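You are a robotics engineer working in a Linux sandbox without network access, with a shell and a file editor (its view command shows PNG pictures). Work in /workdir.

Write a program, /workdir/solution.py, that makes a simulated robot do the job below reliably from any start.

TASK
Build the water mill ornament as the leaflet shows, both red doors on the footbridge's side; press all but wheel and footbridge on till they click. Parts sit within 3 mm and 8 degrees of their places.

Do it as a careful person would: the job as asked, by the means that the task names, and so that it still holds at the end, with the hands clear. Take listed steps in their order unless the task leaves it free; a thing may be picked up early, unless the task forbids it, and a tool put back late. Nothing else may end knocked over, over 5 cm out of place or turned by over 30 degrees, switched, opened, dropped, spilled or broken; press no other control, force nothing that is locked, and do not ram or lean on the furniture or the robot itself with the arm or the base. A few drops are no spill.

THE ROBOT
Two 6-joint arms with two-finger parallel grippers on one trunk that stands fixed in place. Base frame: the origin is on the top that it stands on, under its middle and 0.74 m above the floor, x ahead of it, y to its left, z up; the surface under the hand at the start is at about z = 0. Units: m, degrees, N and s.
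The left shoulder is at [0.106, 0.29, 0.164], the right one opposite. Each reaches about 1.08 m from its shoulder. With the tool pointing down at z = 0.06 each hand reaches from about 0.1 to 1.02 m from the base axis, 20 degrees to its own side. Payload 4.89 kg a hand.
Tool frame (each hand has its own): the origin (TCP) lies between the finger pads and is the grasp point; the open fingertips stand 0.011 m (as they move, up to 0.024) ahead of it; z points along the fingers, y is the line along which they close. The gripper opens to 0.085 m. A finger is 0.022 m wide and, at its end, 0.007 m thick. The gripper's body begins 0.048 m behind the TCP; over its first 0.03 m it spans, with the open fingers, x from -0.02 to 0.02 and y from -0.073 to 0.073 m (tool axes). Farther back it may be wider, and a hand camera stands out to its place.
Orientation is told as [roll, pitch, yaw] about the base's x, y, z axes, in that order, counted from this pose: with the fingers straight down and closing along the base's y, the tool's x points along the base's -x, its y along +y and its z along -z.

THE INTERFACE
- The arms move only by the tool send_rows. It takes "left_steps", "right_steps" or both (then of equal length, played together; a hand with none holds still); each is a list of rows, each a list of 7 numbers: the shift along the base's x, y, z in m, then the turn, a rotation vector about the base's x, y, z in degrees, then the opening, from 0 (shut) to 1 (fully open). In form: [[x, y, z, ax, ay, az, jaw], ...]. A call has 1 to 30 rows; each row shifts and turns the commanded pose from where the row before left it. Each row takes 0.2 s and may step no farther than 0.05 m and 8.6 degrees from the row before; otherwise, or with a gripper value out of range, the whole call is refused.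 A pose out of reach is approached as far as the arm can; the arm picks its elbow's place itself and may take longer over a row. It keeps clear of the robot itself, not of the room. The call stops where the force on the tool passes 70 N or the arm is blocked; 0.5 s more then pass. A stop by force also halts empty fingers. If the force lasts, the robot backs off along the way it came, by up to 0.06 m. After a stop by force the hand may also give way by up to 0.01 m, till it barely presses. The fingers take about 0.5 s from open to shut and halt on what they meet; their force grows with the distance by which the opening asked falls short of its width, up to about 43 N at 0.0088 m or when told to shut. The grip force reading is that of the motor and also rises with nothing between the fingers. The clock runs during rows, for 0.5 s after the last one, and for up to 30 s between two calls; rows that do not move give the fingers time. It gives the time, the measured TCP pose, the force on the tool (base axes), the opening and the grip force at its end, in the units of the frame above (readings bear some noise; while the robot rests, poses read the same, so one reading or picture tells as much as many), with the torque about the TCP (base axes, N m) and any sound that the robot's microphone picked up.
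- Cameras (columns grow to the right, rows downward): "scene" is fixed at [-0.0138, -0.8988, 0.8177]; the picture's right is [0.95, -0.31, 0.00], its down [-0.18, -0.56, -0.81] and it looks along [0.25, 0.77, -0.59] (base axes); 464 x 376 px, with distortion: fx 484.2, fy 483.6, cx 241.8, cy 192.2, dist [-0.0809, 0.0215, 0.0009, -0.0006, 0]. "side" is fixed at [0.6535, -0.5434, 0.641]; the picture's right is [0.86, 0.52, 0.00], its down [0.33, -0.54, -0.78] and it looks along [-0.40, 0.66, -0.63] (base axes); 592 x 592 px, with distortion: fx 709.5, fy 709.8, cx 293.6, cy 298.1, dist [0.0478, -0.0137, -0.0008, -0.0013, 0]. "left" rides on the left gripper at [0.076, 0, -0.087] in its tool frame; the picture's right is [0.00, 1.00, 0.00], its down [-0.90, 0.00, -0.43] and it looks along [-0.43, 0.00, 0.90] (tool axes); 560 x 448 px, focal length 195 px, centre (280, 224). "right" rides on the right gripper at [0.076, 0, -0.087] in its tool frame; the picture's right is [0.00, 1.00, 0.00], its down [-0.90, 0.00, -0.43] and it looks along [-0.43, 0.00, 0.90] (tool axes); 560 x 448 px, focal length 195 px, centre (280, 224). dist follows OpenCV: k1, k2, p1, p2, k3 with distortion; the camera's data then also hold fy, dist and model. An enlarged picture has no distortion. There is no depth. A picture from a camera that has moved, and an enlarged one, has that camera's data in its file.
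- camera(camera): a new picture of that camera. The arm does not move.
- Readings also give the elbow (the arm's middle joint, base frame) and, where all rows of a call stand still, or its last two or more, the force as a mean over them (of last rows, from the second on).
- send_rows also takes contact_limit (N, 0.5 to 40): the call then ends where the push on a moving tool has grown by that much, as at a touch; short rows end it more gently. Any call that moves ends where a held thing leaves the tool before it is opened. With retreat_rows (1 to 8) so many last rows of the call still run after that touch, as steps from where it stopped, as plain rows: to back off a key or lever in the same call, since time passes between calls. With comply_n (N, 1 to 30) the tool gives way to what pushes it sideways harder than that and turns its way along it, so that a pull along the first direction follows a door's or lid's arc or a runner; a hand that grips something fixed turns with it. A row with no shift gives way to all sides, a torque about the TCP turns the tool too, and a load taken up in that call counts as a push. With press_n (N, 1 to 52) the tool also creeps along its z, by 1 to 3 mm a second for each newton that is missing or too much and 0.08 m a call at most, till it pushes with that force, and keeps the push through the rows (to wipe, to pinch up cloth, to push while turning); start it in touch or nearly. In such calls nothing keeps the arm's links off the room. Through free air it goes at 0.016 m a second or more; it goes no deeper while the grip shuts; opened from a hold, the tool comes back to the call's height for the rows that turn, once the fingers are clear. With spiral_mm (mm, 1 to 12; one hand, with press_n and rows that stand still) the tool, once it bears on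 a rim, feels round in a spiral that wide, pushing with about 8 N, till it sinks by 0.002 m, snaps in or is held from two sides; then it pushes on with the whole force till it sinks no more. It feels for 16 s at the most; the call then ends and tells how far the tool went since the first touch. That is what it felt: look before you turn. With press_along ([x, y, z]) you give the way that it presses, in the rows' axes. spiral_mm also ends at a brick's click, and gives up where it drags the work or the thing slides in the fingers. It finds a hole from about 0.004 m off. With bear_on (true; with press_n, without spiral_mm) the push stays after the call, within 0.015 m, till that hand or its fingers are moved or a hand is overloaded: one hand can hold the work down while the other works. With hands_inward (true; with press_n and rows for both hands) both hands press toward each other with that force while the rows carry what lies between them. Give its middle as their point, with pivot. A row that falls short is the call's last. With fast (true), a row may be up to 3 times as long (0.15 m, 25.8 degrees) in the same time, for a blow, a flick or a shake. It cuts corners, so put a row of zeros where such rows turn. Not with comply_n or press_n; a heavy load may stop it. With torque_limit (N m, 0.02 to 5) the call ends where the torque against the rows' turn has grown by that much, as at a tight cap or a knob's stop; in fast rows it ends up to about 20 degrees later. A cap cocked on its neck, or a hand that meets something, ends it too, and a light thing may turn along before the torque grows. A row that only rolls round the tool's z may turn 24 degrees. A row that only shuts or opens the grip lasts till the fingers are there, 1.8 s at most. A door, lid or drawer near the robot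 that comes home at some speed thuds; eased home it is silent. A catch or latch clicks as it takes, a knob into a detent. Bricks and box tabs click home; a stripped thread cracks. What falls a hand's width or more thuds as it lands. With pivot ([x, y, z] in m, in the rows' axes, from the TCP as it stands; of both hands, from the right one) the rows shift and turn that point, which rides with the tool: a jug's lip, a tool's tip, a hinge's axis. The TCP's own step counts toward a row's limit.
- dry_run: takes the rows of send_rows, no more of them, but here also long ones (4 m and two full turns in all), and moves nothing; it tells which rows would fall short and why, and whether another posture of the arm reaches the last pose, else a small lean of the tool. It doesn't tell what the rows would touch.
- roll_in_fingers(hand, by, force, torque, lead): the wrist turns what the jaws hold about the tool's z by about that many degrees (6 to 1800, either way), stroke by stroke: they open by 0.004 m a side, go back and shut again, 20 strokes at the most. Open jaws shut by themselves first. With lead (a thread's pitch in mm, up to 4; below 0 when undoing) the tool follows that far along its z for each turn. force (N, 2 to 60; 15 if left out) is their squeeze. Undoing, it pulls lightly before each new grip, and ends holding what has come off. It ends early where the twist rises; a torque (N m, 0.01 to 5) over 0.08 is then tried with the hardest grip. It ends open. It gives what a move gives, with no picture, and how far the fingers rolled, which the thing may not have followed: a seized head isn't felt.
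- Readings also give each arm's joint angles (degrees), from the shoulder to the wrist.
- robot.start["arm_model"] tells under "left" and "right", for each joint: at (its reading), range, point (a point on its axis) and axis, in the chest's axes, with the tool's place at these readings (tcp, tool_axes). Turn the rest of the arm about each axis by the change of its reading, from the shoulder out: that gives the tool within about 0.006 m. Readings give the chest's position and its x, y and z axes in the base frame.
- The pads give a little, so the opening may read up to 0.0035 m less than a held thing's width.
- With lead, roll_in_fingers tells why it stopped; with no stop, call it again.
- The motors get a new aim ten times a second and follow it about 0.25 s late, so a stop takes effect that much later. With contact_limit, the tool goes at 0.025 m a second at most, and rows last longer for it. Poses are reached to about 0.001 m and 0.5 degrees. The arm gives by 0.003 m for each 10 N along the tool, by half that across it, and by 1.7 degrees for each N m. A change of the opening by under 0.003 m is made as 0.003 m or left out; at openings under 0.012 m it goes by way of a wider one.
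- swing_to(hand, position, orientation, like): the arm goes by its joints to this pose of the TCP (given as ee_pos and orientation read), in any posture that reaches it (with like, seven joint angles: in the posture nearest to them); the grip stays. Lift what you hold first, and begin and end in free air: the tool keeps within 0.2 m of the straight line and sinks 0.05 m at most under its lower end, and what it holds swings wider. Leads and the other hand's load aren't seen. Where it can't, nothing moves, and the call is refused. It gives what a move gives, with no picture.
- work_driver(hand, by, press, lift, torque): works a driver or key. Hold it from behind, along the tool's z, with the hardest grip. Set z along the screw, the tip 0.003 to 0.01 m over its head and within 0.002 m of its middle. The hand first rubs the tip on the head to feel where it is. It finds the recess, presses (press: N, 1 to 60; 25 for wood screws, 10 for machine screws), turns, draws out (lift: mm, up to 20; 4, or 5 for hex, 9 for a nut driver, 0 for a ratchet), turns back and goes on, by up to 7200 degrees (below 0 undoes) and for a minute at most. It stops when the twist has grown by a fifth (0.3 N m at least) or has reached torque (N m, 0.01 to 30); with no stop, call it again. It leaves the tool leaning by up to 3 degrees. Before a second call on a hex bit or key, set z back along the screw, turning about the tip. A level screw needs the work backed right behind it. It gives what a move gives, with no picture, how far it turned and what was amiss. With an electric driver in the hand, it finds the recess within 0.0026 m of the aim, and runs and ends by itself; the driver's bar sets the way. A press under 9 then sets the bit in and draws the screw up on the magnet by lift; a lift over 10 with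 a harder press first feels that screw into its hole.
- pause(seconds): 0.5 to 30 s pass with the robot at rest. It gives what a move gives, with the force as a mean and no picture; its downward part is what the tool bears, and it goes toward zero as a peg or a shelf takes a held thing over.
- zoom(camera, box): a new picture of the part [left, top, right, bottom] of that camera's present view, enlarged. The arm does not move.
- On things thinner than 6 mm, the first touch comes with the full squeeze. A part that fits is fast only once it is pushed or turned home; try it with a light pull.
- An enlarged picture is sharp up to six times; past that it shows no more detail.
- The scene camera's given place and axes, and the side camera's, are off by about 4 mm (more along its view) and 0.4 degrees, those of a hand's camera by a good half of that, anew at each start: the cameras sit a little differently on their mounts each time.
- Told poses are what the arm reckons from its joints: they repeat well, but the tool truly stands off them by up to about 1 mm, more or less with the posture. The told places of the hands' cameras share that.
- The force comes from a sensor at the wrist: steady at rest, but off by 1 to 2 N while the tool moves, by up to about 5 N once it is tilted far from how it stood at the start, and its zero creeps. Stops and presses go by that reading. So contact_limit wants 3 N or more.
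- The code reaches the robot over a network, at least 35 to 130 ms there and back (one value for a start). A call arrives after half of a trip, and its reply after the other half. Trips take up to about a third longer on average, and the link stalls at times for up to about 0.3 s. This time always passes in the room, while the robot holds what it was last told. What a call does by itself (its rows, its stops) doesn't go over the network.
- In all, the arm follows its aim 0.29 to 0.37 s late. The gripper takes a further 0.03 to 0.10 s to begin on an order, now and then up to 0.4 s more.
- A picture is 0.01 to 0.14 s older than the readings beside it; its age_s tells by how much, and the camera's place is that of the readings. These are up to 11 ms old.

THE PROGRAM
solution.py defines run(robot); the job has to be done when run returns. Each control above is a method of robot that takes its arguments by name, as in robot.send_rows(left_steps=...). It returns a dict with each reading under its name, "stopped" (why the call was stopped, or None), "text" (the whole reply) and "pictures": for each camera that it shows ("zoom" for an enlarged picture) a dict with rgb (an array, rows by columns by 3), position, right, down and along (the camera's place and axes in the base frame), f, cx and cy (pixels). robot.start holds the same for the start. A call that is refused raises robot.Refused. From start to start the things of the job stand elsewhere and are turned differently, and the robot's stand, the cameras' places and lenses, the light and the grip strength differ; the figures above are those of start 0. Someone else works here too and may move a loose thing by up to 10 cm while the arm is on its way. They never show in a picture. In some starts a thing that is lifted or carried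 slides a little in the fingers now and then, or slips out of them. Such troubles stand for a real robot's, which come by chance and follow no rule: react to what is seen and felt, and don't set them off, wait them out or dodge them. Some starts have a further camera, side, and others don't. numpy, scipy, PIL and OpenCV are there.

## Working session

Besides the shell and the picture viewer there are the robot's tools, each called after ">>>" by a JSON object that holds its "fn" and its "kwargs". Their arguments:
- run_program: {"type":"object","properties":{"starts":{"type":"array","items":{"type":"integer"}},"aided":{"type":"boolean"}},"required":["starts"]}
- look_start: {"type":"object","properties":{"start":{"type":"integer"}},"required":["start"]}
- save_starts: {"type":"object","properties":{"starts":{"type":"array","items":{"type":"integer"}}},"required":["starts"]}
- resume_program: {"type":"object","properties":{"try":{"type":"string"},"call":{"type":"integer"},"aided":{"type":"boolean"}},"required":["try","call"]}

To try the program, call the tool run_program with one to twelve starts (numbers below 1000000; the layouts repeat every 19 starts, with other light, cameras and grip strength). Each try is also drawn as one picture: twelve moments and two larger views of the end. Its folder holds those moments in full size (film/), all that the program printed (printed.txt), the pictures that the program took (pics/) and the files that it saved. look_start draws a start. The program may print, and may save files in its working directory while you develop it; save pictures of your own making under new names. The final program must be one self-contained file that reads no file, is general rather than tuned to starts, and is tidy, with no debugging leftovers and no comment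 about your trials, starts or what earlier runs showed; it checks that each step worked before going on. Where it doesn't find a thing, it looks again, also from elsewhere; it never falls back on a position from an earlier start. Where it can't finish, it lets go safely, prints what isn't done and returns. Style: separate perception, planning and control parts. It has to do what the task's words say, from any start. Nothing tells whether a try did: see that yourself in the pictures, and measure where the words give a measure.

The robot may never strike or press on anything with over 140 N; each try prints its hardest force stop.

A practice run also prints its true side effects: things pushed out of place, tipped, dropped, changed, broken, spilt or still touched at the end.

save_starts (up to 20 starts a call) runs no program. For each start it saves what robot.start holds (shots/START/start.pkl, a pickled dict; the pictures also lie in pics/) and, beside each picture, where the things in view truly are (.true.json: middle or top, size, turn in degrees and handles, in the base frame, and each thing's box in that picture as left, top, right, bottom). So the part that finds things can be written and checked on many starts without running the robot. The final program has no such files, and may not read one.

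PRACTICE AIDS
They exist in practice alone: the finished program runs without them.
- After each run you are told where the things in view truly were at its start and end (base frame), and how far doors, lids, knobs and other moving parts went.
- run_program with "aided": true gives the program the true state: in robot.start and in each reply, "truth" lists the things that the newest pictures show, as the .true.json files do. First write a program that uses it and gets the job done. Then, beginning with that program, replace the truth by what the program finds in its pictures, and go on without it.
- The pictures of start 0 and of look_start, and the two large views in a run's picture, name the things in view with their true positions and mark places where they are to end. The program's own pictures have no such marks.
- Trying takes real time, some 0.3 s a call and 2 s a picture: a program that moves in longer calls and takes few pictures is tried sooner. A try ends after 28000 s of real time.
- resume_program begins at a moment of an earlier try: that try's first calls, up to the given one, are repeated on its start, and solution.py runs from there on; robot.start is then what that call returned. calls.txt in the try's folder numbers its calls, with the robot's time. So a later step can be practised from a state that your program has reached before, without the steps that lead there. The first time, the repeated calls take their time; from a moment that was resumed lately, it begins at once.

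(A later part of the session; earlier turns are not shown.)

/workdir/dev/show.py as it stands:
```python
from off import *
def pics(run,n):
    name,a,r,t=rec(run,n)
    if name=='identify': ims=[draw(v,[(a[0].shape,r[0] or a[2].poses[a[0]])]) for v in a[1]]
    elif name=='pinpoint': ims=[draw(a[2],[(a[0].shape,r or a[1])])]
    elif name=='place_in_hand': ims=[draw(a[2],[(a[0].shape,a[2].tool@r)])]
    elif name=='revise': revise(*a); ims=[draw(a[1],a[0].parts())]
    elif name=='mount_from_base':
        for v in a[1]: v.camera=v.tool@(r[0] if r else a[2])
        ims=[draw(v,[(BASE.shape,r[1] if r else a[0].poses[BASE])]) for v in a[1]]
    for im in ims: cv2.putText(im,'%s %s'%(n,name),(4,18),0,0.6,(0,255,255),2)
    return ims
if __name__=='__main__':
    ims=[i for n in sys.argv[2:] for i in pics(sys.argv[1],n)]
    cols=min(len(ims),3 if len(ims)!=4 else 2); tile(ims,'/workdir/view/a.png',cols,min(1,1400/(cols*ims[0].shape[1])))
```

```bash
cd /workdir; cat dev/p1.out | cut -c1-260; L=runs/017_start2/log.txt; n=$(grep -n "identify chimney" $L | head -1 | cut -d: -f1); tail -n +$n $L | grep -v "feel False\|revise  \|trim" | cut -c1-190 | head -90
```

```text
25 bas(1.2 7/0) d50/7 air(7.0 30/60) air(1.6 0/0) whe(1.1 0/0) sto(1.4 0/0) tim(1.3 0/0) roo(1.5 0/0) chi(6.5 43/45) chi(1.6 0/0) foo(1.5 0/0) gre(8.4 38/60) gre(4.1 15/15) press:r7 red(8.4 38/60) red(4.0 15/15) 22s
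19 bas(1.3 0/0) d10/60 <left> air(13.0 38/52) air(1.6 0/0) whe(1.1 1/0) sto(1.4 0/0) tim(1.3 0/0) roo(1.2 0/0) chi(6.5 43/45) chi(1.6 0/0) foo(1.6 0/0) <right> gre(12.4 38/60) gre(4.1 15/15) press:r7 red(7.8 45/52) red(4.1 15/15) 28s
20 bas(1.3 0/0) d78/60 air(1.1 0/0) air(7.0 30/60) air(1.6 0/0) whe(1.8 8/7) sto(1.3 0/0) tim(1.2 0/0) roo(1.4 0/0) chi(4.3 2/2) chi(6.5 43/45) chi(1.6 0/0) foo(1.6 0/0) gre(7.8 45/52) gre(5.0 15/15) press:r7 red(7.8 45/52) red(4.2 15/15) 27s
22 bas(1.3 0/0) d22/70 air(1.1 0/0) air(9.0 38/52) air(1.6 0/0) whe(1.2 1/0) sto(1.9 7/7) tim(1.3 0/0) roo(1.4 0/0) chi(7.1 28/60) chi(1.6 0/0) foo(1.7 0/0) gre(1.3 0/0) <left> gre(12.4 53/45) gre(4.0 15/15) press:l7 <right> red(12.4 53/45) red(4.1 15/15) 34s
23 bas(1.3 0/0) d0/70 air(1.1 0/0) air(7.1 30/60) air(1.6 0/0) whe(1.1 1/0) sto(1.2 0/0) tim(1.4 0/0) roo(1.7 0/0) chi(1.1 2/2) <left> chi(10.9 28/60) chi(1.6 0/0) foo(1.5 0/0) <right> gre(12.4 53/45) gre(4.2 15/15) press:r7 red(8.4 53/45) red(4.1 15/15) 22s
24 bas(1.3 0/0) d0/70 air(1.5 8/8) air(7.0 30/60) air(1.6 0/0) whe(1.1 1/0) sto(1.2 0/0) tim(1.4 0/0) roo(1.4 0/0) chi(1.2 2/2) chi(7.1 36/52) chi(1.6 0/0) foo(1.6 0/0) gre(1.3 0/0) gre(7.8 45/52) gre(4.0 15/15) press:r7 red(7.8 45/52) red(4.1 15/15) 18s
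26 bas(1.3 0/0) d22/70 air(7.1 30/60) air(1.6 0/0) whe(1.2 0/0) sto(1.3 0/0) tim(1.4 0/0) roo(1.5 0/0) chi(3.7 2/2) chi(6.9 28/60) chi(1.6 0/0) foo(1.7 0/0) gre(1.2 0/0) gre(8.4 38/60) gre(4.1 15/15) press:r7 red(8.4 38/60) red(4.1 15/15) 18s
27 air(7.3 38/52) air(1.6 0/0) whe(1.1 1/0) sto(1.3 0/0) tim(1.6 0/0) roo(1.2 0/0) chi(6.5 43/45) chi(1.6 0/0) foo(1.7 0/0) gre(8.0 45/52) gre(5.2 0/0) press:r7 red(7.8 45/52) red(4.1 15/15) 12s
28 bas(1.2 0/0) d0/20 air(9.0 38/52) air(1.6 0/0) whe(1.1 1/0) sto(1.3 0/0) tim(1.4 0/0) roo(1.4 0/0) chi(6.9 28/60) chi(1.6 0/0) foo(1.7 0/0) gre(1.2 0/0) gre(8.4 53/45) gre(4.0 15/15) press:r7 red(8.4 53/45) red(4.2 15/15) 19s
29 !!cal3 bas(1.4 2/7) d54/6 air(1.1 0/0) air(7.1 30/60) air(1.6 0/0) whe(1.1 2/0) sto(1.4 0/0) tim(1.4 0/0) roo(1.6 0/0) chi(6.9 43/45) chi(1.6 0/0) foo(1.7 0/0) gre(1.2 0/0) gre(7.8 45/52) gre(4.0 15/15) press:r7 red(7.8 45/52) red(4.1 15/15) 20s
31 air(7.1 30/60) air(1.6 0/0) whe(1.1 1/0) !!view <left> sto(6.1 15/15) sto(2.8 7/7) tim(1.4 0/0) roo(1.5 0/0) chi(1.1 2/2) chi(7.1 28/60) chi(1.6 0/0) foo(2.3 7/7) gre(1.3 0/0) gre(7.8 45/52) gre(4.2 15/15) press:l7 red(8.4 38/60) red(4.1 15/15) 65s
33 air(1.5 0/0) air(9.4 38/52) air(1.6 0/0) whe(1.2 1/0) sto(1.4 0/0) tim(1.6 0/0) roo(1.2 0/0) chi(3.7 2/2) chi(6.5 43/45) chi(1.6 0/0) foo(1.7 0/0) gre(1.3 0/0) gre(8.4 38/60) gre(4.1 15/15) press:r7 red(8.4 53/45) red(4.0 15/15) 16s
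34 bas(1.2 0/0) d40/40 air(7.2 30/60) air(1.6 0/0) whe(1.2 2/0) sto(1.5 0/0) tim(1.3 0/0) roo(1.4 0/0) chi(5.4 8/8) chi(6.5 43/45) chi(1.6 0/0) foo(1.6 0/0) gre(1.2 0/0) gre(7.8 45/52) gre(4.1 15/15) press:r7 red(7.9 45/52) red(4.1 15/15) 17s
483/927 #76 identify chimney pot n2 [352.5 -139.1 15.9|87.7 37.5 -72.3] sure=True d[0.8 -1.8 -0.5|0.7 -0.4 0.8] sh0.27 ag0.73 T-err[0.1 0.3 0.2] tilt88 yaw102.0 0.7s
483/927 MOVE chimney pot left cost 1.1 lean 2/2 w15 gap5.0 tip [ 0.   2.  11.5] to [464.1 78.3 15.9|-88.1 0.0 127.5]
488/939 #77 pinpoint chimney pot d[-0.6 -0.6 0.0|0.0 -0.0 -0.4] sh0.49 ag0.66 T-err[-0.5 -0.3  0.2] tilt88 yaw102.0 0.1s
492/948    shut 0.0148 49.0 F [-0.3  0.5 -0.9]
498/964 #78 place_in_hand chimney pot d[0.0 0.0 0.0|0.0 0.0 0.0] sh0.36 ag0.33 T-err[-0.4 -0.   0.3] tilt89 yaw124.0 0.4s
502/972    feel True off [ 0.13 -0.24  2.66] F [-0.5 -0.7 -0.2] 0.001
510/988 #79 identify chimney pot n2 [464.6 79.0 15.8|87.7 37.6 -52.0] sure=True d[0.5 0.7 -0.1|-111.5 -88.5 5.4] sh0.36 ag0.72 T-err[ 0.1 -0.   0.2] tilt88 yaw122.0 0.8s
510/988 MOVE chimney pot left cost 6.9 lean 28/60 w15 gap5.0 tip [ 0.    0.22 11.38] to [455.4 71.6 9.0|0.0 0.0 180.0]
515/1001 #80 pinpoint chimney pot d[-0.7 -0.9 -0.0|0.0 -0.0 -0.9] sh0.49 ag0.49 T-err[-0.8 -0.8  0.2] tilt88 yaw122.0 0.1s
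519/1010    shut 0.0148 48.6 F [-0.5  0.5 -0.1]
525/1027 #81 place_in_hand chimney pot d[0.0 0.0 0.0|0.0 0.0 0.0] sh0.45 ag0.09 T-err[-0.1  0.5  1.2] tilt2 yaw104.0 0.3s
532/1038    feel True off [-0.36  0.18  4.26] F [0.5 0.  0. ] 0.001
538/1051 #82 identify chimney pot n2 [454.6 72.0 9.0|-0.0 0.0 -130.1] sure=True d[-0.8 0.4 -0.0|0.0 -0.0 49.9] sh0.26 ag0.39 T-err[-0.4  1.  -0. ] tilt0 yaw104.0 1.1s
538/1051 MOVE chimney pot left cost 1.6 lean 0/0 w15 gap5.0 tip [ 0. -0.  5.] to [324.3 98.5 136.0|0.0 0.0 89.9]
543/1064 #83 pinpoint chimney pot d[-0.4 -0.7 0.0|-0.0 -0.0 0.0] sh0.53 ag0.31 T-err[-0.9  0.3 -0. ] tilt0 yaw104.0 0.1s
547/1073    shut 0.0148 48.8 F [-0.6  0.4 -0.5]
552/1081 #84 place_in_hand chimney pot d[0.0 0.0 0.0|0.0 0.0 0.0] sh0.12 ag0.12 T-err[0.2 0.7 0.2] tilt0 yaw114.0 0.3s
553/1081 #85 pinpoint base d[0.5 -0.3 0.0|-0.0 -0.0 0.1] sh0.33 ag0.68 T-err[4.2 0.5 0. ] tilt0 yaw-90.0 0.3s
557/1088    feel True off [-0.09  0.01  9.58] F [-0.3  0.3  0.1] 0.001
560/1093    press (5, 6, 6, 7)  n2 d[0.0 0.4 -4.9|-0.0 0.5 0.5] F [-1.  -1.8 -0.1]
561/1094    ! ['heard: snap']
562/1096    press (10, 16, 22)  n1 d[-0.3 -0.5 -1.5|0.0 0.0 0.0] F [-1.2  0.   2.8]
575/1115 #88 identify footbridge n2 [384.4 -152.2 9.0|-0.0 -0.0 90.1] sure=True d[1.1 -1.8 -0.3|1.7 -1.6 179.8] sh0.21 ag0.65 T-err[ 0.4  0.8 -0.7] tilt0 yaw-90.0 2.1s
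575/1115 MOVE footbridge left cost 1.5 lean 0/0 w26 gap5.0 tip [-0.   0.  15.6] to [264.7 17.2 27.0|-0.0 0.0 90.0]
580/1128 #89 pinpoint footbridge d[-0.3 0.0 -0.0|-0.0 -0.0 -0.1] sh0.48 ag0.81 T-err[ 0.2  0.8 -0.7] tilt0 yaw-90.0 0.1s
584/1137    shut 0.026 48.5 F [-0.2  0.1 -0.6]
591/1153 #90 place_in_hand footbridge d[0.0 0.0 0.0|0.0 0.0 0.0] sh0.18 ag0.75 T-err[ 0.2  0.  -0.2] tilt0 yaw-90.0 0.3s
592/1153 #91 pinpoint base d[-0.5 -0.2 0.0|0.0 0.0 0.2] sh0.26 ag0.52 T-err[3.7 0.3 0. ] tilt0 yaw-90.0 0.2s
596/1162    feel True off [-0.02  0.29  3.22] F [-0.2  0.2 -0.1] 0.001
602/1173 #92 identify footbridge n2 [264.3 17.4 27.0|0.0 -0.0 90.5] sure=True d[0.1 0.5 -0.0|0.0 0.0 0.4] sh0.19 ag0.75 T-err[ 0.3  0.4 -0.7] tilt0 yaw-89.0 1.9s
602/1173    seated True d[0.1 0.5 -0.0|-0.0 0.0 -179.6]
613/1191 #95 identify green plant n2 [448.6 -2.1 20.7|-97.8 -2.5 -141.4] sure=True d[-0.1 -2.0 1.7|99.9 -130.3 -22.1] sh0.18 ag0.83 T-err[ 0.1 -0.7  0.4] tilt98 yaw37.0 1.1s
613/1191 MOVE green plant left cost 1.3 lean 0/0 w19 gap5.0 tip [0.   2.93 9.39] to [421.4 87.5 20.8|-97.8 0.0 -157.5]
619/1206 #96 pinpoint green plant d[0.3 0.4 -0.0|-0.0 -0.0 -0.5] sh0.33 ag0.88 T-err[ 0.1 -0.5  0.4] tilt98 yaw37.0 0.1s
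624/1217    shut 0.0188 48.9 F [ 0.   0.1 -0.4]
631/1233 #97 place_in_hand green plant d[0.0 0.0 0.0|0.0 0.0 0.0] sh0.01 ag0.74 T-err[-0.2 -0.8  3.2] tilt100 yaw24.0 0.3s
637/1243    feel True off [-0.37  0.13  4.94] F [ 0.2  0.4 -0.3] 0.001
645/1258 #98 identify green plant n2 [419.8 87.5 20.7|97.9 5.4 23.2] sure=True d[-1.6 -0.0 -0.1|66.1 -159.8 -23.8] sh0.40 ag0.83 T-err[0.  1.  0.3] tilt98 yaw23.0 1.6s
645/1258 MOVE green plant left cost 7.8 lean 45/52 w19 gap5.0 tip [ 0.    1.32 10.51] to [436.2 51.6 9.0|0.0 0.0 180.0]
651/1275 #99 pinpoint green plant d[1.0 -1.7 -0.0|-0.0 -0.0 0.1] sh0.32 ag0.77 T-err[ 0.1 -1.1  0.4] tilt98 yaw23.0 0.1s
655/1284    shut 0.0183 48.7 F [-0.4 -0.2 -2.1]
662/1302 #100 place_in_hand green plant d[0.3 -4.6 -21.5|-9.3 0.0 -0.3] sh0.65 ag0.32 T-err[ -0.3   2.3 -20.7] tilt2 yaw-11.0 0.2s
672/1322 #101 identify green plant n2 None sure=False None  T[0.424, 0.0, 0.015] 0.8s
672/1322 SETBACK the green plant is not as it seemed @ inspect < build_in < take_step < build < run
677/1327 #103 revise green plant:[438.0 36.5 14.1|89.2 -9.7 -19.5] T-err[ 1.3 -0.4 -0.2] tilt98 yaw-16.0 0.7s
681/1334 #104 identify base n2 [306.9 50.0 8.2|0.0 -0.1 -90.1] sure=True d[0.7 -0.0 -0.8|-0.1 -0.0 -0.3] sh0.28 ag0.69 T-err[ 4.4  0.3 -0.8] tilt0 yaw-90.0 1.5s
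687/1346 #105 identify green plant n2 [434.4 37.4 20.7|-97.8 -1.5 164.3] sure=True d[-3.6 1.0 6.5|-50.2 -160.6 -9.8] sh0.26 ag0.81 T-err[-0.7  0.4  0.4] tilt98 yaw-16.0 1.4s
687/1346 MOVE green plant left cost 7.8 lean 45/52 w19 gap5.0 tip [ 0.    1.32 10.51] to [456.6 91.8 9.0|0.0 0.0 150.0]
692/1359 #106 pinpoint green plant d[-0.6 -1.0 -0.0|-0.0 0.0 -0.3] sh0.30 ag0.75 T-err[-1.5 -0.5  0.4] tilt98 yaw-16.0 0.1s
696/1368    shut 0.0188 48.9 F [-0.6  0.9 -1.6]
702/1384 #107 place_in_hand green plant d[-2.4 -4.7 -23.1|-8.8 5.1 -0.4] sh0.66 ag0.37 T-err[  0.7   2.1 -23.8] tilt1 yaw-37.0 0.2s
714/1407 #108 identify green plant n2 None sure=False None  T[0.438, 0.031, 0.015] 0.3s
714/1407 SETBACK the green plant is not as it seemed @ inspect < build_in < take_step < build < run
719/1412 #110 revise green plant:[452.1 68.2 18.0|95.2 -10.6 -20.8] T-err[ 1.4  0.4 -0.4] tilt98 yaw-18.0 0.5s
723/1418 #111 identify base n2 [306.7 50.2 8.3|0.0 -0.0 -90.2] sure=True d[-0.2 0.2 0.1|0.0 -0.0 -0.0] sh0.26 ag0.66 T-err[ 4.2  0.5 -0.7] tilt0 yaw-90.0 1.6s
729/1431 #112 identify green plant n2 [449.6 68.4 20.7|97.9 4.5 -18.1] sure=True d[-2.5 0.2 2.6|7.5 13.3 2.8] sh0.37 ag0.83 T-err[-0.3  0.6  0.3] tilt98 yaw-18.0 2.2s
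729/1431 MOVE green plant left cost 7.8 lean 45/52 w19 gap5.0 tip [ 0.    1.32 10.51] to [456.1 92.1 9.0|0.0 0.0 150.0]
734/1445 #113 pinpoint green plant d[0.2 -1.2 -0.0|-0.0 0.0 -0.1] sh0.32 ag0.76 T-err[-1.1 -0.3  0.4] tilt98 yaw-18.0 0.1s
738/1454    shut 0.0183 48.8 F [ 0.1  0.6 -1.3]
745/1472 #114 place_in_hand green plant d[-2.7 -5.7 -25.0|-9.3 5.0 0.4] sh0.63 ag0.38 T-err[  0.7   1.5 -25. ] tilt2 yaw-43.0 0.2s
757/1495 #115 identify green plant n2 None sure=False None  T[0.436, 0.038, 0.015] 0.5s
757/1495 SETBACK the green plant is not as it seemed @ inspect < build_in < take_step < build < run
762/1500 #117 revise green plant:[440.9 76.2 15.4|89.9 -9.8 -5.9] T-err[ 1.4 -0.7  0.6] tilt98 yaw-2.0 0.7s
766/1507 #118 identify base n2 [306.9 50.2 8.1|0.1 0.1 -90.2] sure=True d[0.2 -0.0 -0.2|0.1 -0.0 -0.0] sh0.30 ag0.67 T-err[ 4.4  0.4 -0.9] tilt0 yaw-90.0 2.7s
772/1520 #119 identify green plant n2 [437.7 76.8 20.7|-97.9 -0.5 178.0] sure=True d[-3.2 0.7 5.3|-10.7 -168.8 -11.0] sh0.29 ag0.81 T-err[-0.2  0.3  0.4] tilt98 yaw-2.0 1.5s
772/1520 MOVE green plant left cost 7.8 lean 45/52 w19 gap5.0 tip [ 0.    1.32 10.51] to [456.3 91.6 9.0|0.0 0.0 180.0]
777/1535 #120 pinpoint green plant d[0.2 -1.0 -0.0|-0.0 0.0 -0.5] sh0.33 ag0.78 T-err[-0.3 -0.7  0.4] tilt98 yaw-2.0 0.1s
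781/1544    shut 0.0188 48.8 F [-0.5  0.4 -1.9]
787/1560 #121 place_in_hand green plant d[0.1 -4.4 -20.5|-8.9 0.4 -0.1] sh0.65 ag0.39 T-err[ -0.5   2.8 -19.8] tilt1 yaw-7.0 0.2s
799/1582 #122 identify green plant n2 None sure=False None  T[0.463, 0.046, 0.015] 0.6s
799/1582 SETBACK the green plant is not as it seemed @ inspect < build_in < take_step < build < run
804/1587 #124 revise green plant:[467.2 85.0 15.2|90.4 -9.6 -4.8] T-err[ 1.4  0.1 -0. ] tilt97 yaw-1.0 0.5s
808/1594 #125 identify base n2 [307.1 50.2 7.7|-0.0 -0.0 -90.2] sure=True d[0.2 0.0 -0.4|-0.1 0.1 0.0] sh0.26 ag0.68 T-err[ 4.7  0.5 -1.3] tilt0 yaw-90.0 2.2s
814/1607 #126 identify green plant n2 [463.2 85.2 20.6|98.1 14.3 0.6] sure=True d[-3.9 0.2 5.5|8.5 23.6 5.1] sh0.25 ag0.83 T-err[-0.2  0.6  0.2] tilt97 yaw-1.0 1.7s
814/1607 MOVE green plant left cost 7.8 lean 45/52 w19 gap5.0 tip [ 0.    1.32 10.51] to [456.4 92.2 9.0|0.0 0.0 180.0]
819/1622 #127 pinpoint green plant d[0.1 -1.3 -0.0|-0.0 0.0 -0.2] sh0.29 ag0.78 T-err[-1.2 -0.8  0.3] tilt97 yaw-1.0 0.1s
823/1630    shut 0.0183 48.4 F [-0.6  0.3 -1.4]
830/1648 #128 place_in_hand green plant d[0.1 -6.2 -24.1|-10.4 -0.2 0.2] sh0.67 ag0.43 T-err[ -1.2   0.6 -23.6] tilt2 yaw-14.0 0.2s
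839/1666 #129 identify green plant n2 None sure=False None  T[0.444, 0.035, 0.015] 0.4s
839/1666 SETBACK the green plant is not as it seemed @ inspect < build_in < take_step < build < run
844/1672 #131 revise green plant:[457.4 72.1 17.7|94.7 -9.1 -19.5] T-err[ 1.3  0.1 -0.4] tilt98 yaw-18.0 0.7s
848/1679 #132 identify base n2 [307.1 50.3 7.9|-0.0 -0.1 -90.2] sure=True d[-0.0 0.1 0.2|-0.0 -0.0 -0.0] sh0.23 ag0.66 T-err[ 4.6  0.6 -1.1] tilt0 yaw-90.0 2.4s
854/1692 #133 identify green plant n2 [455.1 72.7 20.7|-97.8 -2.5 162.7] sure=True d[-2.3 0.6 3.0|-51.7 -159.0 -18.1] sh0.26 ag0.81 T-err[-1.1  1.   0.4] tilt98 yaw-18.0 1.8s
854/1692 MOVE green plant left cost 7.8 lean 45/52 w19 gap5.0 tip [ 0.    1.32 10.51] to [455.8 92.0 9.0|0.0 0.0 150.0]
859/1706 #134 pinpoint green plant d[-0.1 -1.8 -0.0|-0.0 0.0 -0.3] sh0.29 ag0.77 T-err[-1.4 -0.8  0.3] tilt98 yaw-18.0 0.1s
863/1715    shut 0.0188 48.7 F [-0.4  0.6 -1. ]
870/1733 #135 place_in_hand green plant d[-2.3 -5.2 -23.2|-9.4 4.8 -0.4] sh0.66 ag0.38 T-err[  0.5   2.1 -22.9] tilt2 yaw-39.0 0.3s
882/1756 #136 identify green plant n2 None sure=False None  T[0.453, 0.034, 0.015] 0.4s
882/1756 SETBACK the green plant is not as it seemed @ inspect < build_in < take_step < build < run
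887/1761 #138 revise green plant:[473.0 69.0 15.6|91.6 -10.2 -26.9] T-err[ 3.  -0.1 -0.3] tilt98 yaw-24.0 0.7s
```

```bash
cd /workdir/dev; export OMP_NUM_THREADS=1; python3 show.py 017_start2 100 97 82 84 79 90 88
```

```text
(no output)
```

View /workdir/view/a.png

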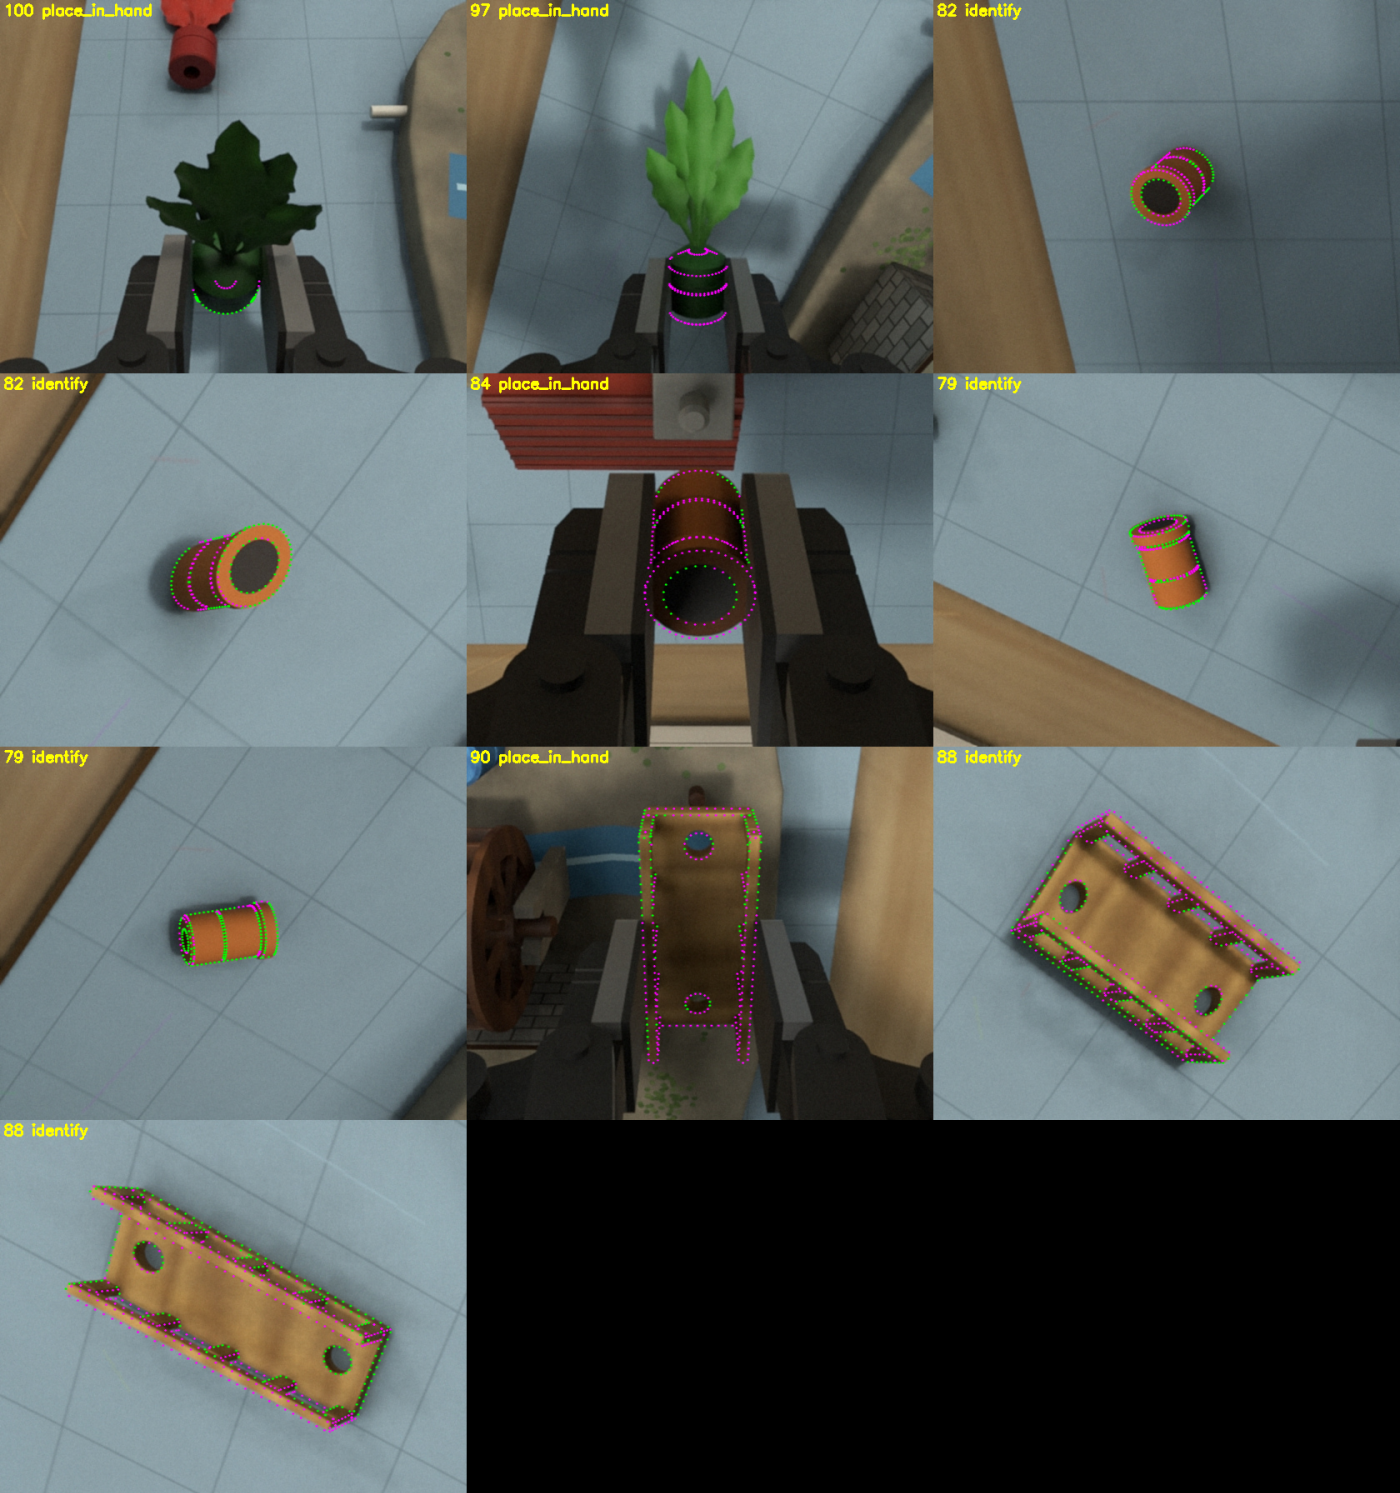

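```bash
cd /workdir; L=runs/017_start2/log.txt; head -48 $L | grep -v "feel False\|revise  \|trim" | cut -c1-170; echo; tail -12 $L | cut -c1-170; echo; L=runs/017_start27/log.txt; n=$(grep -n "identify green" $L | head -1 | cut -d: -f1); tail -n +$n $L | grep -v "feel False\|revise  \|trim" | cut -c1-170
```

```text
9/11 #1 revise base:[306.7 54.0 13.0|0.3 -0.1 -89.8] T-err[5.  4.3 4.1] tilt0 yaw-90.0 0.7s
18/33 #2 mount_from_base d[-0.9 -1.0 3.3|0.1 0.2 0.1] [305.9 51.1 9.0|-0.0 0.1 -89.9] True 3.4s
18/33 #3 revise wheel rest:[285.0 -144.9 5.6|-1.5 1.4 -179.7] T-err[ 0.5  2.5 -3.4] tilt0 yaw-90.0 air stone:[497.5 86.2 16.3|94.9 -54.3 -150.5] T-err[-0.6  1.4 -0.2] til
23/56 #4 identify air stone n2 [498.5 85.5 15.3|89.4 -53.3 -145.4] sure=True d[1.1 -0.7 -1.1|3.3 0.9 0.6] sh0.60 ag0.82 T-err[ 0.4  0.6 -0.7] tilt90 yaw-145.0 0.8s
23/56 MOVE air stone right cost 1.1 lean 0/0 w14 gap5.0 tip [ 0.   2.  11.5] to [460.7 67.8 16.0|-90.0 0.0 37.5]
29/70 #5 pinpoint air stone d[0.7 -0.8 0.0|-0.0 -0.0 0.5] sh0.67 ag0.84 T-err[ 1.  -0.3 -0.7] tilt90 yaw-145.0 0.1s
33/80    shut 0.0136 48.4 F [0.2 0.2 0.8]
38/89 #6 place_in_hand air stone d[0.0 0.0 0.0|0.0 0.0 0.0] sh0.29 ag0.47 T-err[ 0.7  0.2 -0.2] tilt90 yaw-143.0 0.3s
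45/100    feel True off [ 0.35 -0.1   2.31] F [0.5 0.3 0.5] 0.001
51/111 #7 identify air stone n2 [460.7 69.2 16.0|89.9 -52.5 -143.3] sure=True d[0.0 1.4 -0.1|76.9 -101.7 -0.5] sh0.43 ag0.83 T-err[ 0.2  1.  -0. ] tilt90 yaw-142.0 0.8s
51/111 MOVE air stone right cost 9.0 lean 52/37 w14 gap5.0 tip [ 0.   -4.9  11.31] to [454.0 76.6 9.0|0.0 0.0 30.0]
57/124 #8 pinpoint air stone d[-0.5 -1.9 -0.0|0.0 0.0 0.7] sh0.76 ag0.82 T-err[-0.5 -1.  -0. ] tilt90 yaw-142.0 0.1s
61/133    shut 0.0136 48.8 F [-1.5  1.8  0.9]
63/136    ! ['stopped in row 6 (right hand): the held thing left the tool; the commanded pose is now the measured one']
63/136 SETBACK the right hand did not get there: stopped in row 6 (right hand): the held thing left the tool; the commanded pose is now the measured one @ move < travel <
68/142 #10 revise air stone:[369.0 138.2 9.5|8.4 -2.0 137.5] T-err[-1.6  1.1  0.3] tilt180 yaw-162.0 0.6s
72/149 #11 identify base n2 [305.9 51.3 9.0|-0.0 0.0 -89.9] sure=True d[-0.1 0.2 -0.0|-0.1 -0.0 -0.0] sh0.45 ag0.74 T-err[ 4.4  1.6 -0. ] tilt0 yaw-90.0 1.9s
76/156 #12 identify air stone n2 [372.4 138.8 31.0|-180.0 -0.0 -108.1] sure=False d[3.4 0.6 21.5|-170.9 -45.1 12.7] sh0.39 ag0.46 T-err[ 0.4  0.8 -0. ] tilt180 yaw-162.0 
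78/159 #13 identify air stone n3 [372.3 138.8 31.0|-180.0 -0.0 -102.7] sure=True d[3.3 0.7 21.5|-169.0 -53.1 12.8] sh0.41 ag0.53 T-err[ 0.3  0.8 -0. ] tilt180 yaw-162.0 0
78/159    plan 3.7s
94/192 #15 mount_from_base d[-0.4 -1.6 1.2|-0.1 -0.2 -0.0] [305.8 50.6 9.0|-0.0 -0.0 -90.0] True 3.2s
94/192    plan 6.4s
98/208 #17 identify roof n2 [433.5 167.4 9.0|0.0 -0.0 -90.1] sure=True d[0.5 -1.8 -0.9|-0.8 -0.3 -0.3] sh0.21 ag0.85 T-err[-0.5 -0.5 -0. ] tilt0 yaw-90.0 1.8s
98/208    plan 7.9s
98/208 MOVE roof left cost 1.2 lean 0/0 w52 gap5.0 tip [ 0. -0.  6.] to [433.7 74.7 9.0|0.0 0.0 -90.0]
103/224 #18 pinpoint roof d[0.5 0.3 -0.0|0.0 0.0 0.0] sh0.50 ag0.94 T-err[-0.  -0.2 -0. ] tilt0 yaw-90.0 0.1s
107/233    shut 0.0519 49.0 F [ 0.4  0.3 -0.7]
112/243 #19 place_in_hand roof d[0.0 0.0 0.0|0.0 0.0 0.0] sh0.22 ag0.91 T-err[-0.1  0.2 -0. ] tilt0 yaw-90.0 0.2s
119/254    feel True off [0.06 0.11 2.77] F [ 0.2 -0.1  0.6] 0.001
125/265 #20 identify air stone n2 [371.8 138.4 31.0|-179.9 -0.0 -141.8] sure=False d[-0.5 -0.5 -0.0|0.0 -0.0 -39.0] sh0.33 ag0.58 T-err[-0.2  0.3 -0. ] tilt180 yaw-162.0 
127/268 #21 identify air stone n3 [371.7 138.3 31.0|-180.0 -0.1 -144.2] sure=False d[-0.6 -0.5 0.0|-0.0 0.0 -41.5] sh0.36 ag0.58 T-err[-0.3  0.3 -0. ] tilt180 yaw-162.0 0
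130/279 #22 identify air stone n4 [371.7 138.4 31.0|-180.0 -0.0 -151.1] sure=False d[-0.6 -0.4 0.0|0.0 -0.0 -48.4] sh0.37 ag0.59 T-err[-0.3  0.4  0. ] tilt180 yaw-162.0 1
130/279 SETBACK the air stone is not as it seemed @ inspect < build_in < take_step < build < run
135/285 #24 revise air stone:[372.9 138.2 9.3|0.1 1.1 -56.4] T-err[1.  0.  0.3] tilt180 yaw-162.0 timbered storey:moved [433.0 301.2 9.4|0.4 -0.8 -45.8] T-err[ 1.7 -0.7 -

1009/2030 #157 place_in_hand green plant d[0.3 -5.3 -22.8|-10.5 -0.4 -0.2] sh0.66 ag0.42 T-err[  0.5   1.8 -22.3] tilt1 yaw167.0 0.2s
1014/2038    trim d[0.3 -0.2 -0.0|-0.0 0.2 0.0]
1015/2040    feel False off [-0.15 -0.09 -0.21] F [-0.5 -0.1 -0.6] 0.001
1021/2052 #158 identify green plant n2 None sure=False None  T[0.456, 0.095, 0.015] 0.6s
1021/2052 SETBACK the green plant is not as it seemed @ inspect < build_in < take_step < build < run
1026/2057 #159 revise  0.1s
1026/2057 #160 revise green plant:[462.4 133.6 14.9|91.8 -8.4 -6.6] T-err[ 2.5 -0.2 -1.2] tilt98 yaw178.0 0.7s
1030/2064 #161 identify base n2 [307.0 50.7 9.0|-0.0 0.0 -90.2] sure=True d[0.1 0.1 1.5|-0.0 -0.1 -0.1] sh0.18 ag0.66 T-err[ 4.6  0.9 -0. ] tilt0 yaw-90.0 2.4s
1032/2073    feel False off [-0.03 -0.44 -0.6 ] F [-0.5  0.  -0.5] 
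1036/2079    feel True off [0.63 0.09 3.  ] F [-0.7 -0.1  0. ] 
1036/2079 SETBACK something is in the way @ reach < travel < inspect < build_in < take_step
1037/2084 END cpu 190

457/876 #68 identify green plant n2 [402.9 -25.6 20.7|-97.8 -0.5 116.3] sure=True d[-1.2 0.5 0.9|-151.2 -73.2 -22.6] sh0.28 ag0.85 T-err[-0.  -0.2  0.4] tilt98 yaw-64.0 1
457/876 MOVE green plant right cost 7.8 lean 45/52 w19 gap5.0 tip [ 0.    1.32 10.51] to [345.5 -159.2 9.0|0.0 0.0 150.0]
462/891 #69 pinpoint green plant d[0.3 0.4 -0.0|0.0 0.0 -0.8] sh0.43 ag0.79 T-err[0.1 0.7 0.4] tilt98 yaw-64.0 0.1s
466/900    shut 0.0189 39.1 F [ 1.7 -0.1  0.6]
472/917 #70 place_in_hand green plant d[-1.8 -3.1 -20.0|-6.9 3.8 0.3] sh0.69 ag0.40 T-err[  0.1   2.4 -20.3] tilt0 yaw-37.0 0.2s
485/940 #71 identify green plant n2 None sure=False None  T[0.285, -0.182, 0.015] 0.3s
485/940 SETBACK the green plant is not as it seemed @ inspect < build_in < take_step < build < run
490/945 #73 revise green plant:[305.2 -148.8 18.4|96.1 -6.9 -30.2] T-err[ 1.6 -0.8 -0.7] tilt98 yaw152.0 0.4s
494/951 #74 identify base n2 [222.5 42.8 9.0|0.0 -0.0 -91.8] sure=True d[0.4 0.1 -0.0|-0.0 -0.0 -0.2] sh0.26 ag0.65 T-err[ 5.1 -0.  -0. ] tilt0 yaw-92.0 2.0s
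500/964 #75 identify green plant n2 [305.5 -148.1 20.7|-97.9 -8.4 152.6] sure=True d[0.2 0.7 2.3|-79.0 -142.9 -19.7] sh0.32 ag0.82 T-err[1.5 0.2 0.4] tilt98 yaw152.0 1.3s
519/1004 #77 mount_from_base d[1.1 -1.1 0.8|-0.1 -0.1 -0.0] [221.7 42.2 9.0|-0.0 -0.1 -91.6] True 1.2s
519/1004 MOVE green plant left cost 8.5 lean 38/60 w19 gap5.0 tip [ 0.    1.   10.73] to [325.5 -158.2 9.0|0.0 0.0 150.0]
525/1022 #79 pinpoint green plant d[-1.8 -0.9 -0.0|-0.0 0.0 -0.5] sh0.43 ag0.80 T-err[-0.5 -0.5  0.4] tilt98 yaw152.0 0.1s
529/1031    shut 0.0185 38.9 F [-0.5  1.3  1.6]
535/1048 #80 place_in_hand green plant d[0.0 0.0 0.0|0.0 0.0 0.0] sh0.11 ag0.75 T-err[-0.1  0.1  1.5] tilt1 yaw138.0 0.3s
542/1059    feel True off [-0.29  0.24  4.24] F [ 0.4 -2.9  3.4] 0.001
548/1071 #81 identify green plant n2 [325.4 -158.2 9.0|-0.0 -0.1 146.2] sure=True d[-0.1 -0.0 0.0|0.1 0.1 -3.8] sh0.38 ag0.67 T-err[0. 0. 0.] tilt0 yaw138.0 1.4s
548/1071 MOVE green plant left cost 4.0 lean 15/15 w19 gap5.0 tip [-2.39  0.    7.81] to [226.5 144.1 26.9|0.0 0.1 88.4]
553/1085 #82 pinpoint green plant d[-0.6 -0.2 -0.0|-0.0 -0.0 -0.0] sh0.48 ag0.51 T-err[-0.6 -0.2  0. ] tilt0 yaw138.0 0.1s
557/1094    shut 0.0189 38.7 F [-0.7  0.   1.3]
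564/1113 #83 place_in_hand green plant d[0.0 0.0 0.0|0.0 0.0 0.0] sh0.18 ag0.77 T-err[-0.3 -0.3  0.5] tilt0 yaw80.0 0.3s
565/1113 #84 pinpoint base d[0.4 0.1 -0.0|-0.0 -0.0 0.1] sh0.36 ag0.55 T-err[ 4.7 -0.5 -0. ] tilt0 yaw-92.0 0.2s
572/1123    feel True off [-0.41 -0.38 11.22] F [ 0.1 -0.8  1.1] 0.001
576/1129    press (5, 6, 6, 7)  n3 d[0.5 0.3 -6.7|0.0 0.0 0.0] F [ 0.  -0.6  2.1]
580/1135    press (10, 16, 22)  n3 d[-0.5 0.3 -0.2|0.2 -0.2 -0.0] F [ 2.7 -1.7  3.4]
586/1146 #85 identify green plant n2 [226.4 144.1 27.0|-0.0 0.0 83.7] sure=True d[-0.3 -0.2 0.0|-0.0 -0.0 -4.8] sh0.21 ag0.84 T-err[ 0.4 -0.4 -1. ] tilt0 yaw80.0 1.6s
586/1146    seated True d[-0.3 -0.2 0.0|-0.0 0.0 175.2]
586/1146 PRESS green plant misfit [0.36 4.79]
591/1161 #86 pinpoint green plant d[0.1 0.4 0.0|0.0 0.0 -0.0] sh0.52 ag0.77 T-err[ 0.6 -0.  -1. ] tilt0 yaw80.0 0.1s
595/1170    feel True off [ 0.09 -0.47  4.  ] F [-0.1 -0.2  1.6] 0.001
597/1173    ! ['heard: snap']
598/1175    press (15, 25, 35, 45, 52)  n2 d[0.0 0.7 -1.3|0.1 -0.0 0.0] F [ 0.1 -0.4  4. ]
610/1197    feel True off [ 0.24 -0.73  4.29] F [-0.2 -0.2  1.6] 
610/1197 SETBACK something is in the way @ reach < travel < inspect < build_in < take_step
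619/1207 #91 identify base n2 [222.5 42.4 9.0|0.0 0.1 -91.5] sure=True d[0.4 0.1 -0.0|0.1 -0.0 -0.1] sh0.39 ag0.71 T-err[ 5.   0.6 -0. ] tilt0 yaw-92.0 2.1s
625/1222 #92 identify red plant n2 [378.6 47.9 20.7|97.9 7.5 -38.7] sure=True d[-1.8 0.4 3.2|11.9 9.6 2.2] sh0.46 ag0.87 T-err[-0.7 -0.2  0.3] tilt97 yaw-38.0 1.2s
625/1222 MOVE red plant left cost 8.3 lean 45/52 w19 gap5.0 tip [ 0.    1.32 10.51] to [370.9 40.4 9.0|0.0 0.0 180.0]
630/1237 #93 pinpoint red plant d[-0.7 -0.7 -0.0|-0.0 0.0 0.2] sh0.40 ag0.78 T-err[-2.1 -0.4  0.4] tilt97 yaw-38.0 0.1s
634/1246    shut 0.0185 38.9 F [-0.3  0.1  1.1]
641/1264 #94 place_in_hand red plant d[0.4 -5.4 -19.8|-10.5 -0.6 0.2] sh0.73 ag0.26 T-err[ -0.9   2.3 -19.1] tilt2 yaw-15.0 0.2s
653/1286 #95 identify red plant n2 None sure=False None  T[0.375, -0.011, 0.015] 0.6s
653/1286 SETBACK the red plant is not as it seemed @ inspect < build_in < take_step < build < run
658/1292 #97 revise red plant:[373.3 27.8 19.2|97.7 -3.4 4.2] T-err[ 2.   0.3 -1. ] tilt98 yaw6.0 0.6s
662/1298 #98 identify base n2 [222.1 42.8 9.0|0.1 0.1 -91.5] sure=True d[-0.4 0.3 0.0|0.0 -0.0 0.0] sh0.36 ag0.71 T-err[4.6 0.9 0. ] tilt0 yaw-92.0 2.0s
668/1311 #99 identify red plant n2 [371.5 27.8 20.6|97.8 1.5 5.1] sure=True d[-1.8 0.1 1.4|-0.3 4.9 0.9] sh0.49 ag0.88 T-err[0.3 0.4 0.3] tilt98 yaw6.0 1.5s
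668/1311 MOVE red plant left cost 7.8 lean 45/52 w19 gap5.0 tip [ 0.    1.32 10.51] to [371.3 40.0 9.0|0.0 0.0 180.0]
673/1324 #100 pinpoint red plant d[0.3 -1.0 -0.0|-0.0 -0.0 0.1] sh0.47 ag0.79 T-err[-0.3 -0.6  0.4] tilt98 yaw6.0 0.1s
678/1334    shut 0.0189 38.7 F [0.4 0.3 0.1]
685/1352 #101 place_in_hand red plant d[0.2 -3.8 -19.5|-8.0 -0.4 0.7] sh0.72 ag0.29 T-err[ -0.8   2.2 -19.3] tilt0 yaw-7.0 0.4s
698/1375 #102 identify red plant n2 None sure=False None  T[0.374, -0.012, 0.015] 0.7s
698/1375 SETBACK the red plant is not as it seemed @ inspect < build_in < take_step < build < run
703/1380 #104 revise red plant:[382.7 26.6 14.9|87.2 -9.3 -12.8] T-err[0.2 0.6 1.8] tilt97 yaw-8.0 0.6s
707/1387 #105 identify base n2 [222.1 42.5 9.0|0.0 0.1 -91.5] sure=True d[0.1 -0.2 -0.0|-0.0 0.0 0.0] sh0.35 ag0.70 T-err[4.7 0.7 0. ] tilt0 yaw-92.0 1.7s
713/1399 #106 identify red plant n2 [379.6 26.3 20.7|97.9 9.4 -8.7] sure=True d[-3.0 -0.3 5.8|14.0 16.3 4.1] sh0.46 ag0.86 T-err[-0.6  0.2  0.3] tilt97 yaw-8.0 1.3s
713/1399 MOVE red plant left cost 7.8 lean 45/52 w19 gap5.0 tip [ 0.    1.32 10.51] to [371.3 40.4 9.0|0.0 0.0 180.0]
718/1412 #107 pinpoint red plant d[-0.3 -1.6 -0.0|-0.0 0.0 0.3] sh0.33 ag0.75 T-err[-1.7 -1.3  0.4] tilt97 yaw-8.0 0.1s
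722/1421    shut 0.0185 39.1 F [0.2 0.3 0.1]
729/1439 #108 place_in_hand red plant d[0.0 -4.8 -18.7|-10.5 -0.5 -0.1] sh0.75 ag0.27 T-err[ -2.5   2.1 -17.6] tilt2 yaw-13.0 0.2s
741/1461 #109 identify red plant n2 [371.1 43.9 9.0|-0.0 -0.0 -29.5] sure=True d[-0.2 3.5 0.0|-0.0 0.0 150.5] sh0.36 ag0.82 T-err[-0.5 -0.3  0. ] tilt0 yaw-36.0 1.3s
741/1461 MOVE red plant left cost 4.0 lean 15/15 w19 gap5.0 tip [-2.39  0.    7.81] to [203.4 -59.0 26.8|0.0 0.1 -91.5]
746/1476 #110 pinpoint red plant d[-0.2 -0.0 -0.0|0.0 -0.0 0.0] sh0.68 ag0.67 T-err[-0.7 -0.3  0. ] tilt0 yaw-36.0 0.1s
751/1486    shut 0.0189 38.7 F [ 0.4 -0.4  0.2]
758/1502 #111 place_in_hand red plant d[0.0 0.0 0.0|0.0 0.0 0.0] sh0.21 ag0.39 T-err[-0.   0.5 -0.3] tilt0 yaw-99.0 0.2s
759/1502 #112 pinpoint base d[-0.5 0.0 -0.0|-0.0 0.0 -0.1] sh0.39 ag0.66 T-err[ 4.2  0.7 -0. ] tilt0 yaw-92.0 0.2s
763/1511    feel True off [0.03 0.24 4.31] F [ 0.4 -0.6  1.4] 0.001
766/1515    ! ['heard: snap']
767/1517    press (10, 16, 22)  n3 d[0.4 -0.2 -1.1|0.0 0.1 0.1] F [ 2.5 -3.4 -0.3]
778/1534 #115 identify wheel n2 [239.6 11.7 60.4|0.7 -3.2 -92.1] sure=True d[0.9 -0.3 -0.4|-3.2 -0.6 -0.4] sh0.21 ag0.72 T-err[-0.4 -0.3 -0.6] tilt0 yaw-92.0 0.9s
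778/1534    seated True d[0.9 -0.3 -0.4|-3.2 -0.6 -0.4]
782/1540 #116 identify footbridge n2 [179.2 10.2 27.0|0.0 0.0 -91.9] sure=True d[0.5 -0.6 -0.0|0.0 -0.0 -0.2] sh0.49 ag0.79 T-err[ 0.2  0.2 -0.7] tilt0 yaw88.0 2.0s
782/1540    seated True d[0.5 -0.6 -0.0|0.0 -0.0 -0.2]
783/1546 END cpu 110
```

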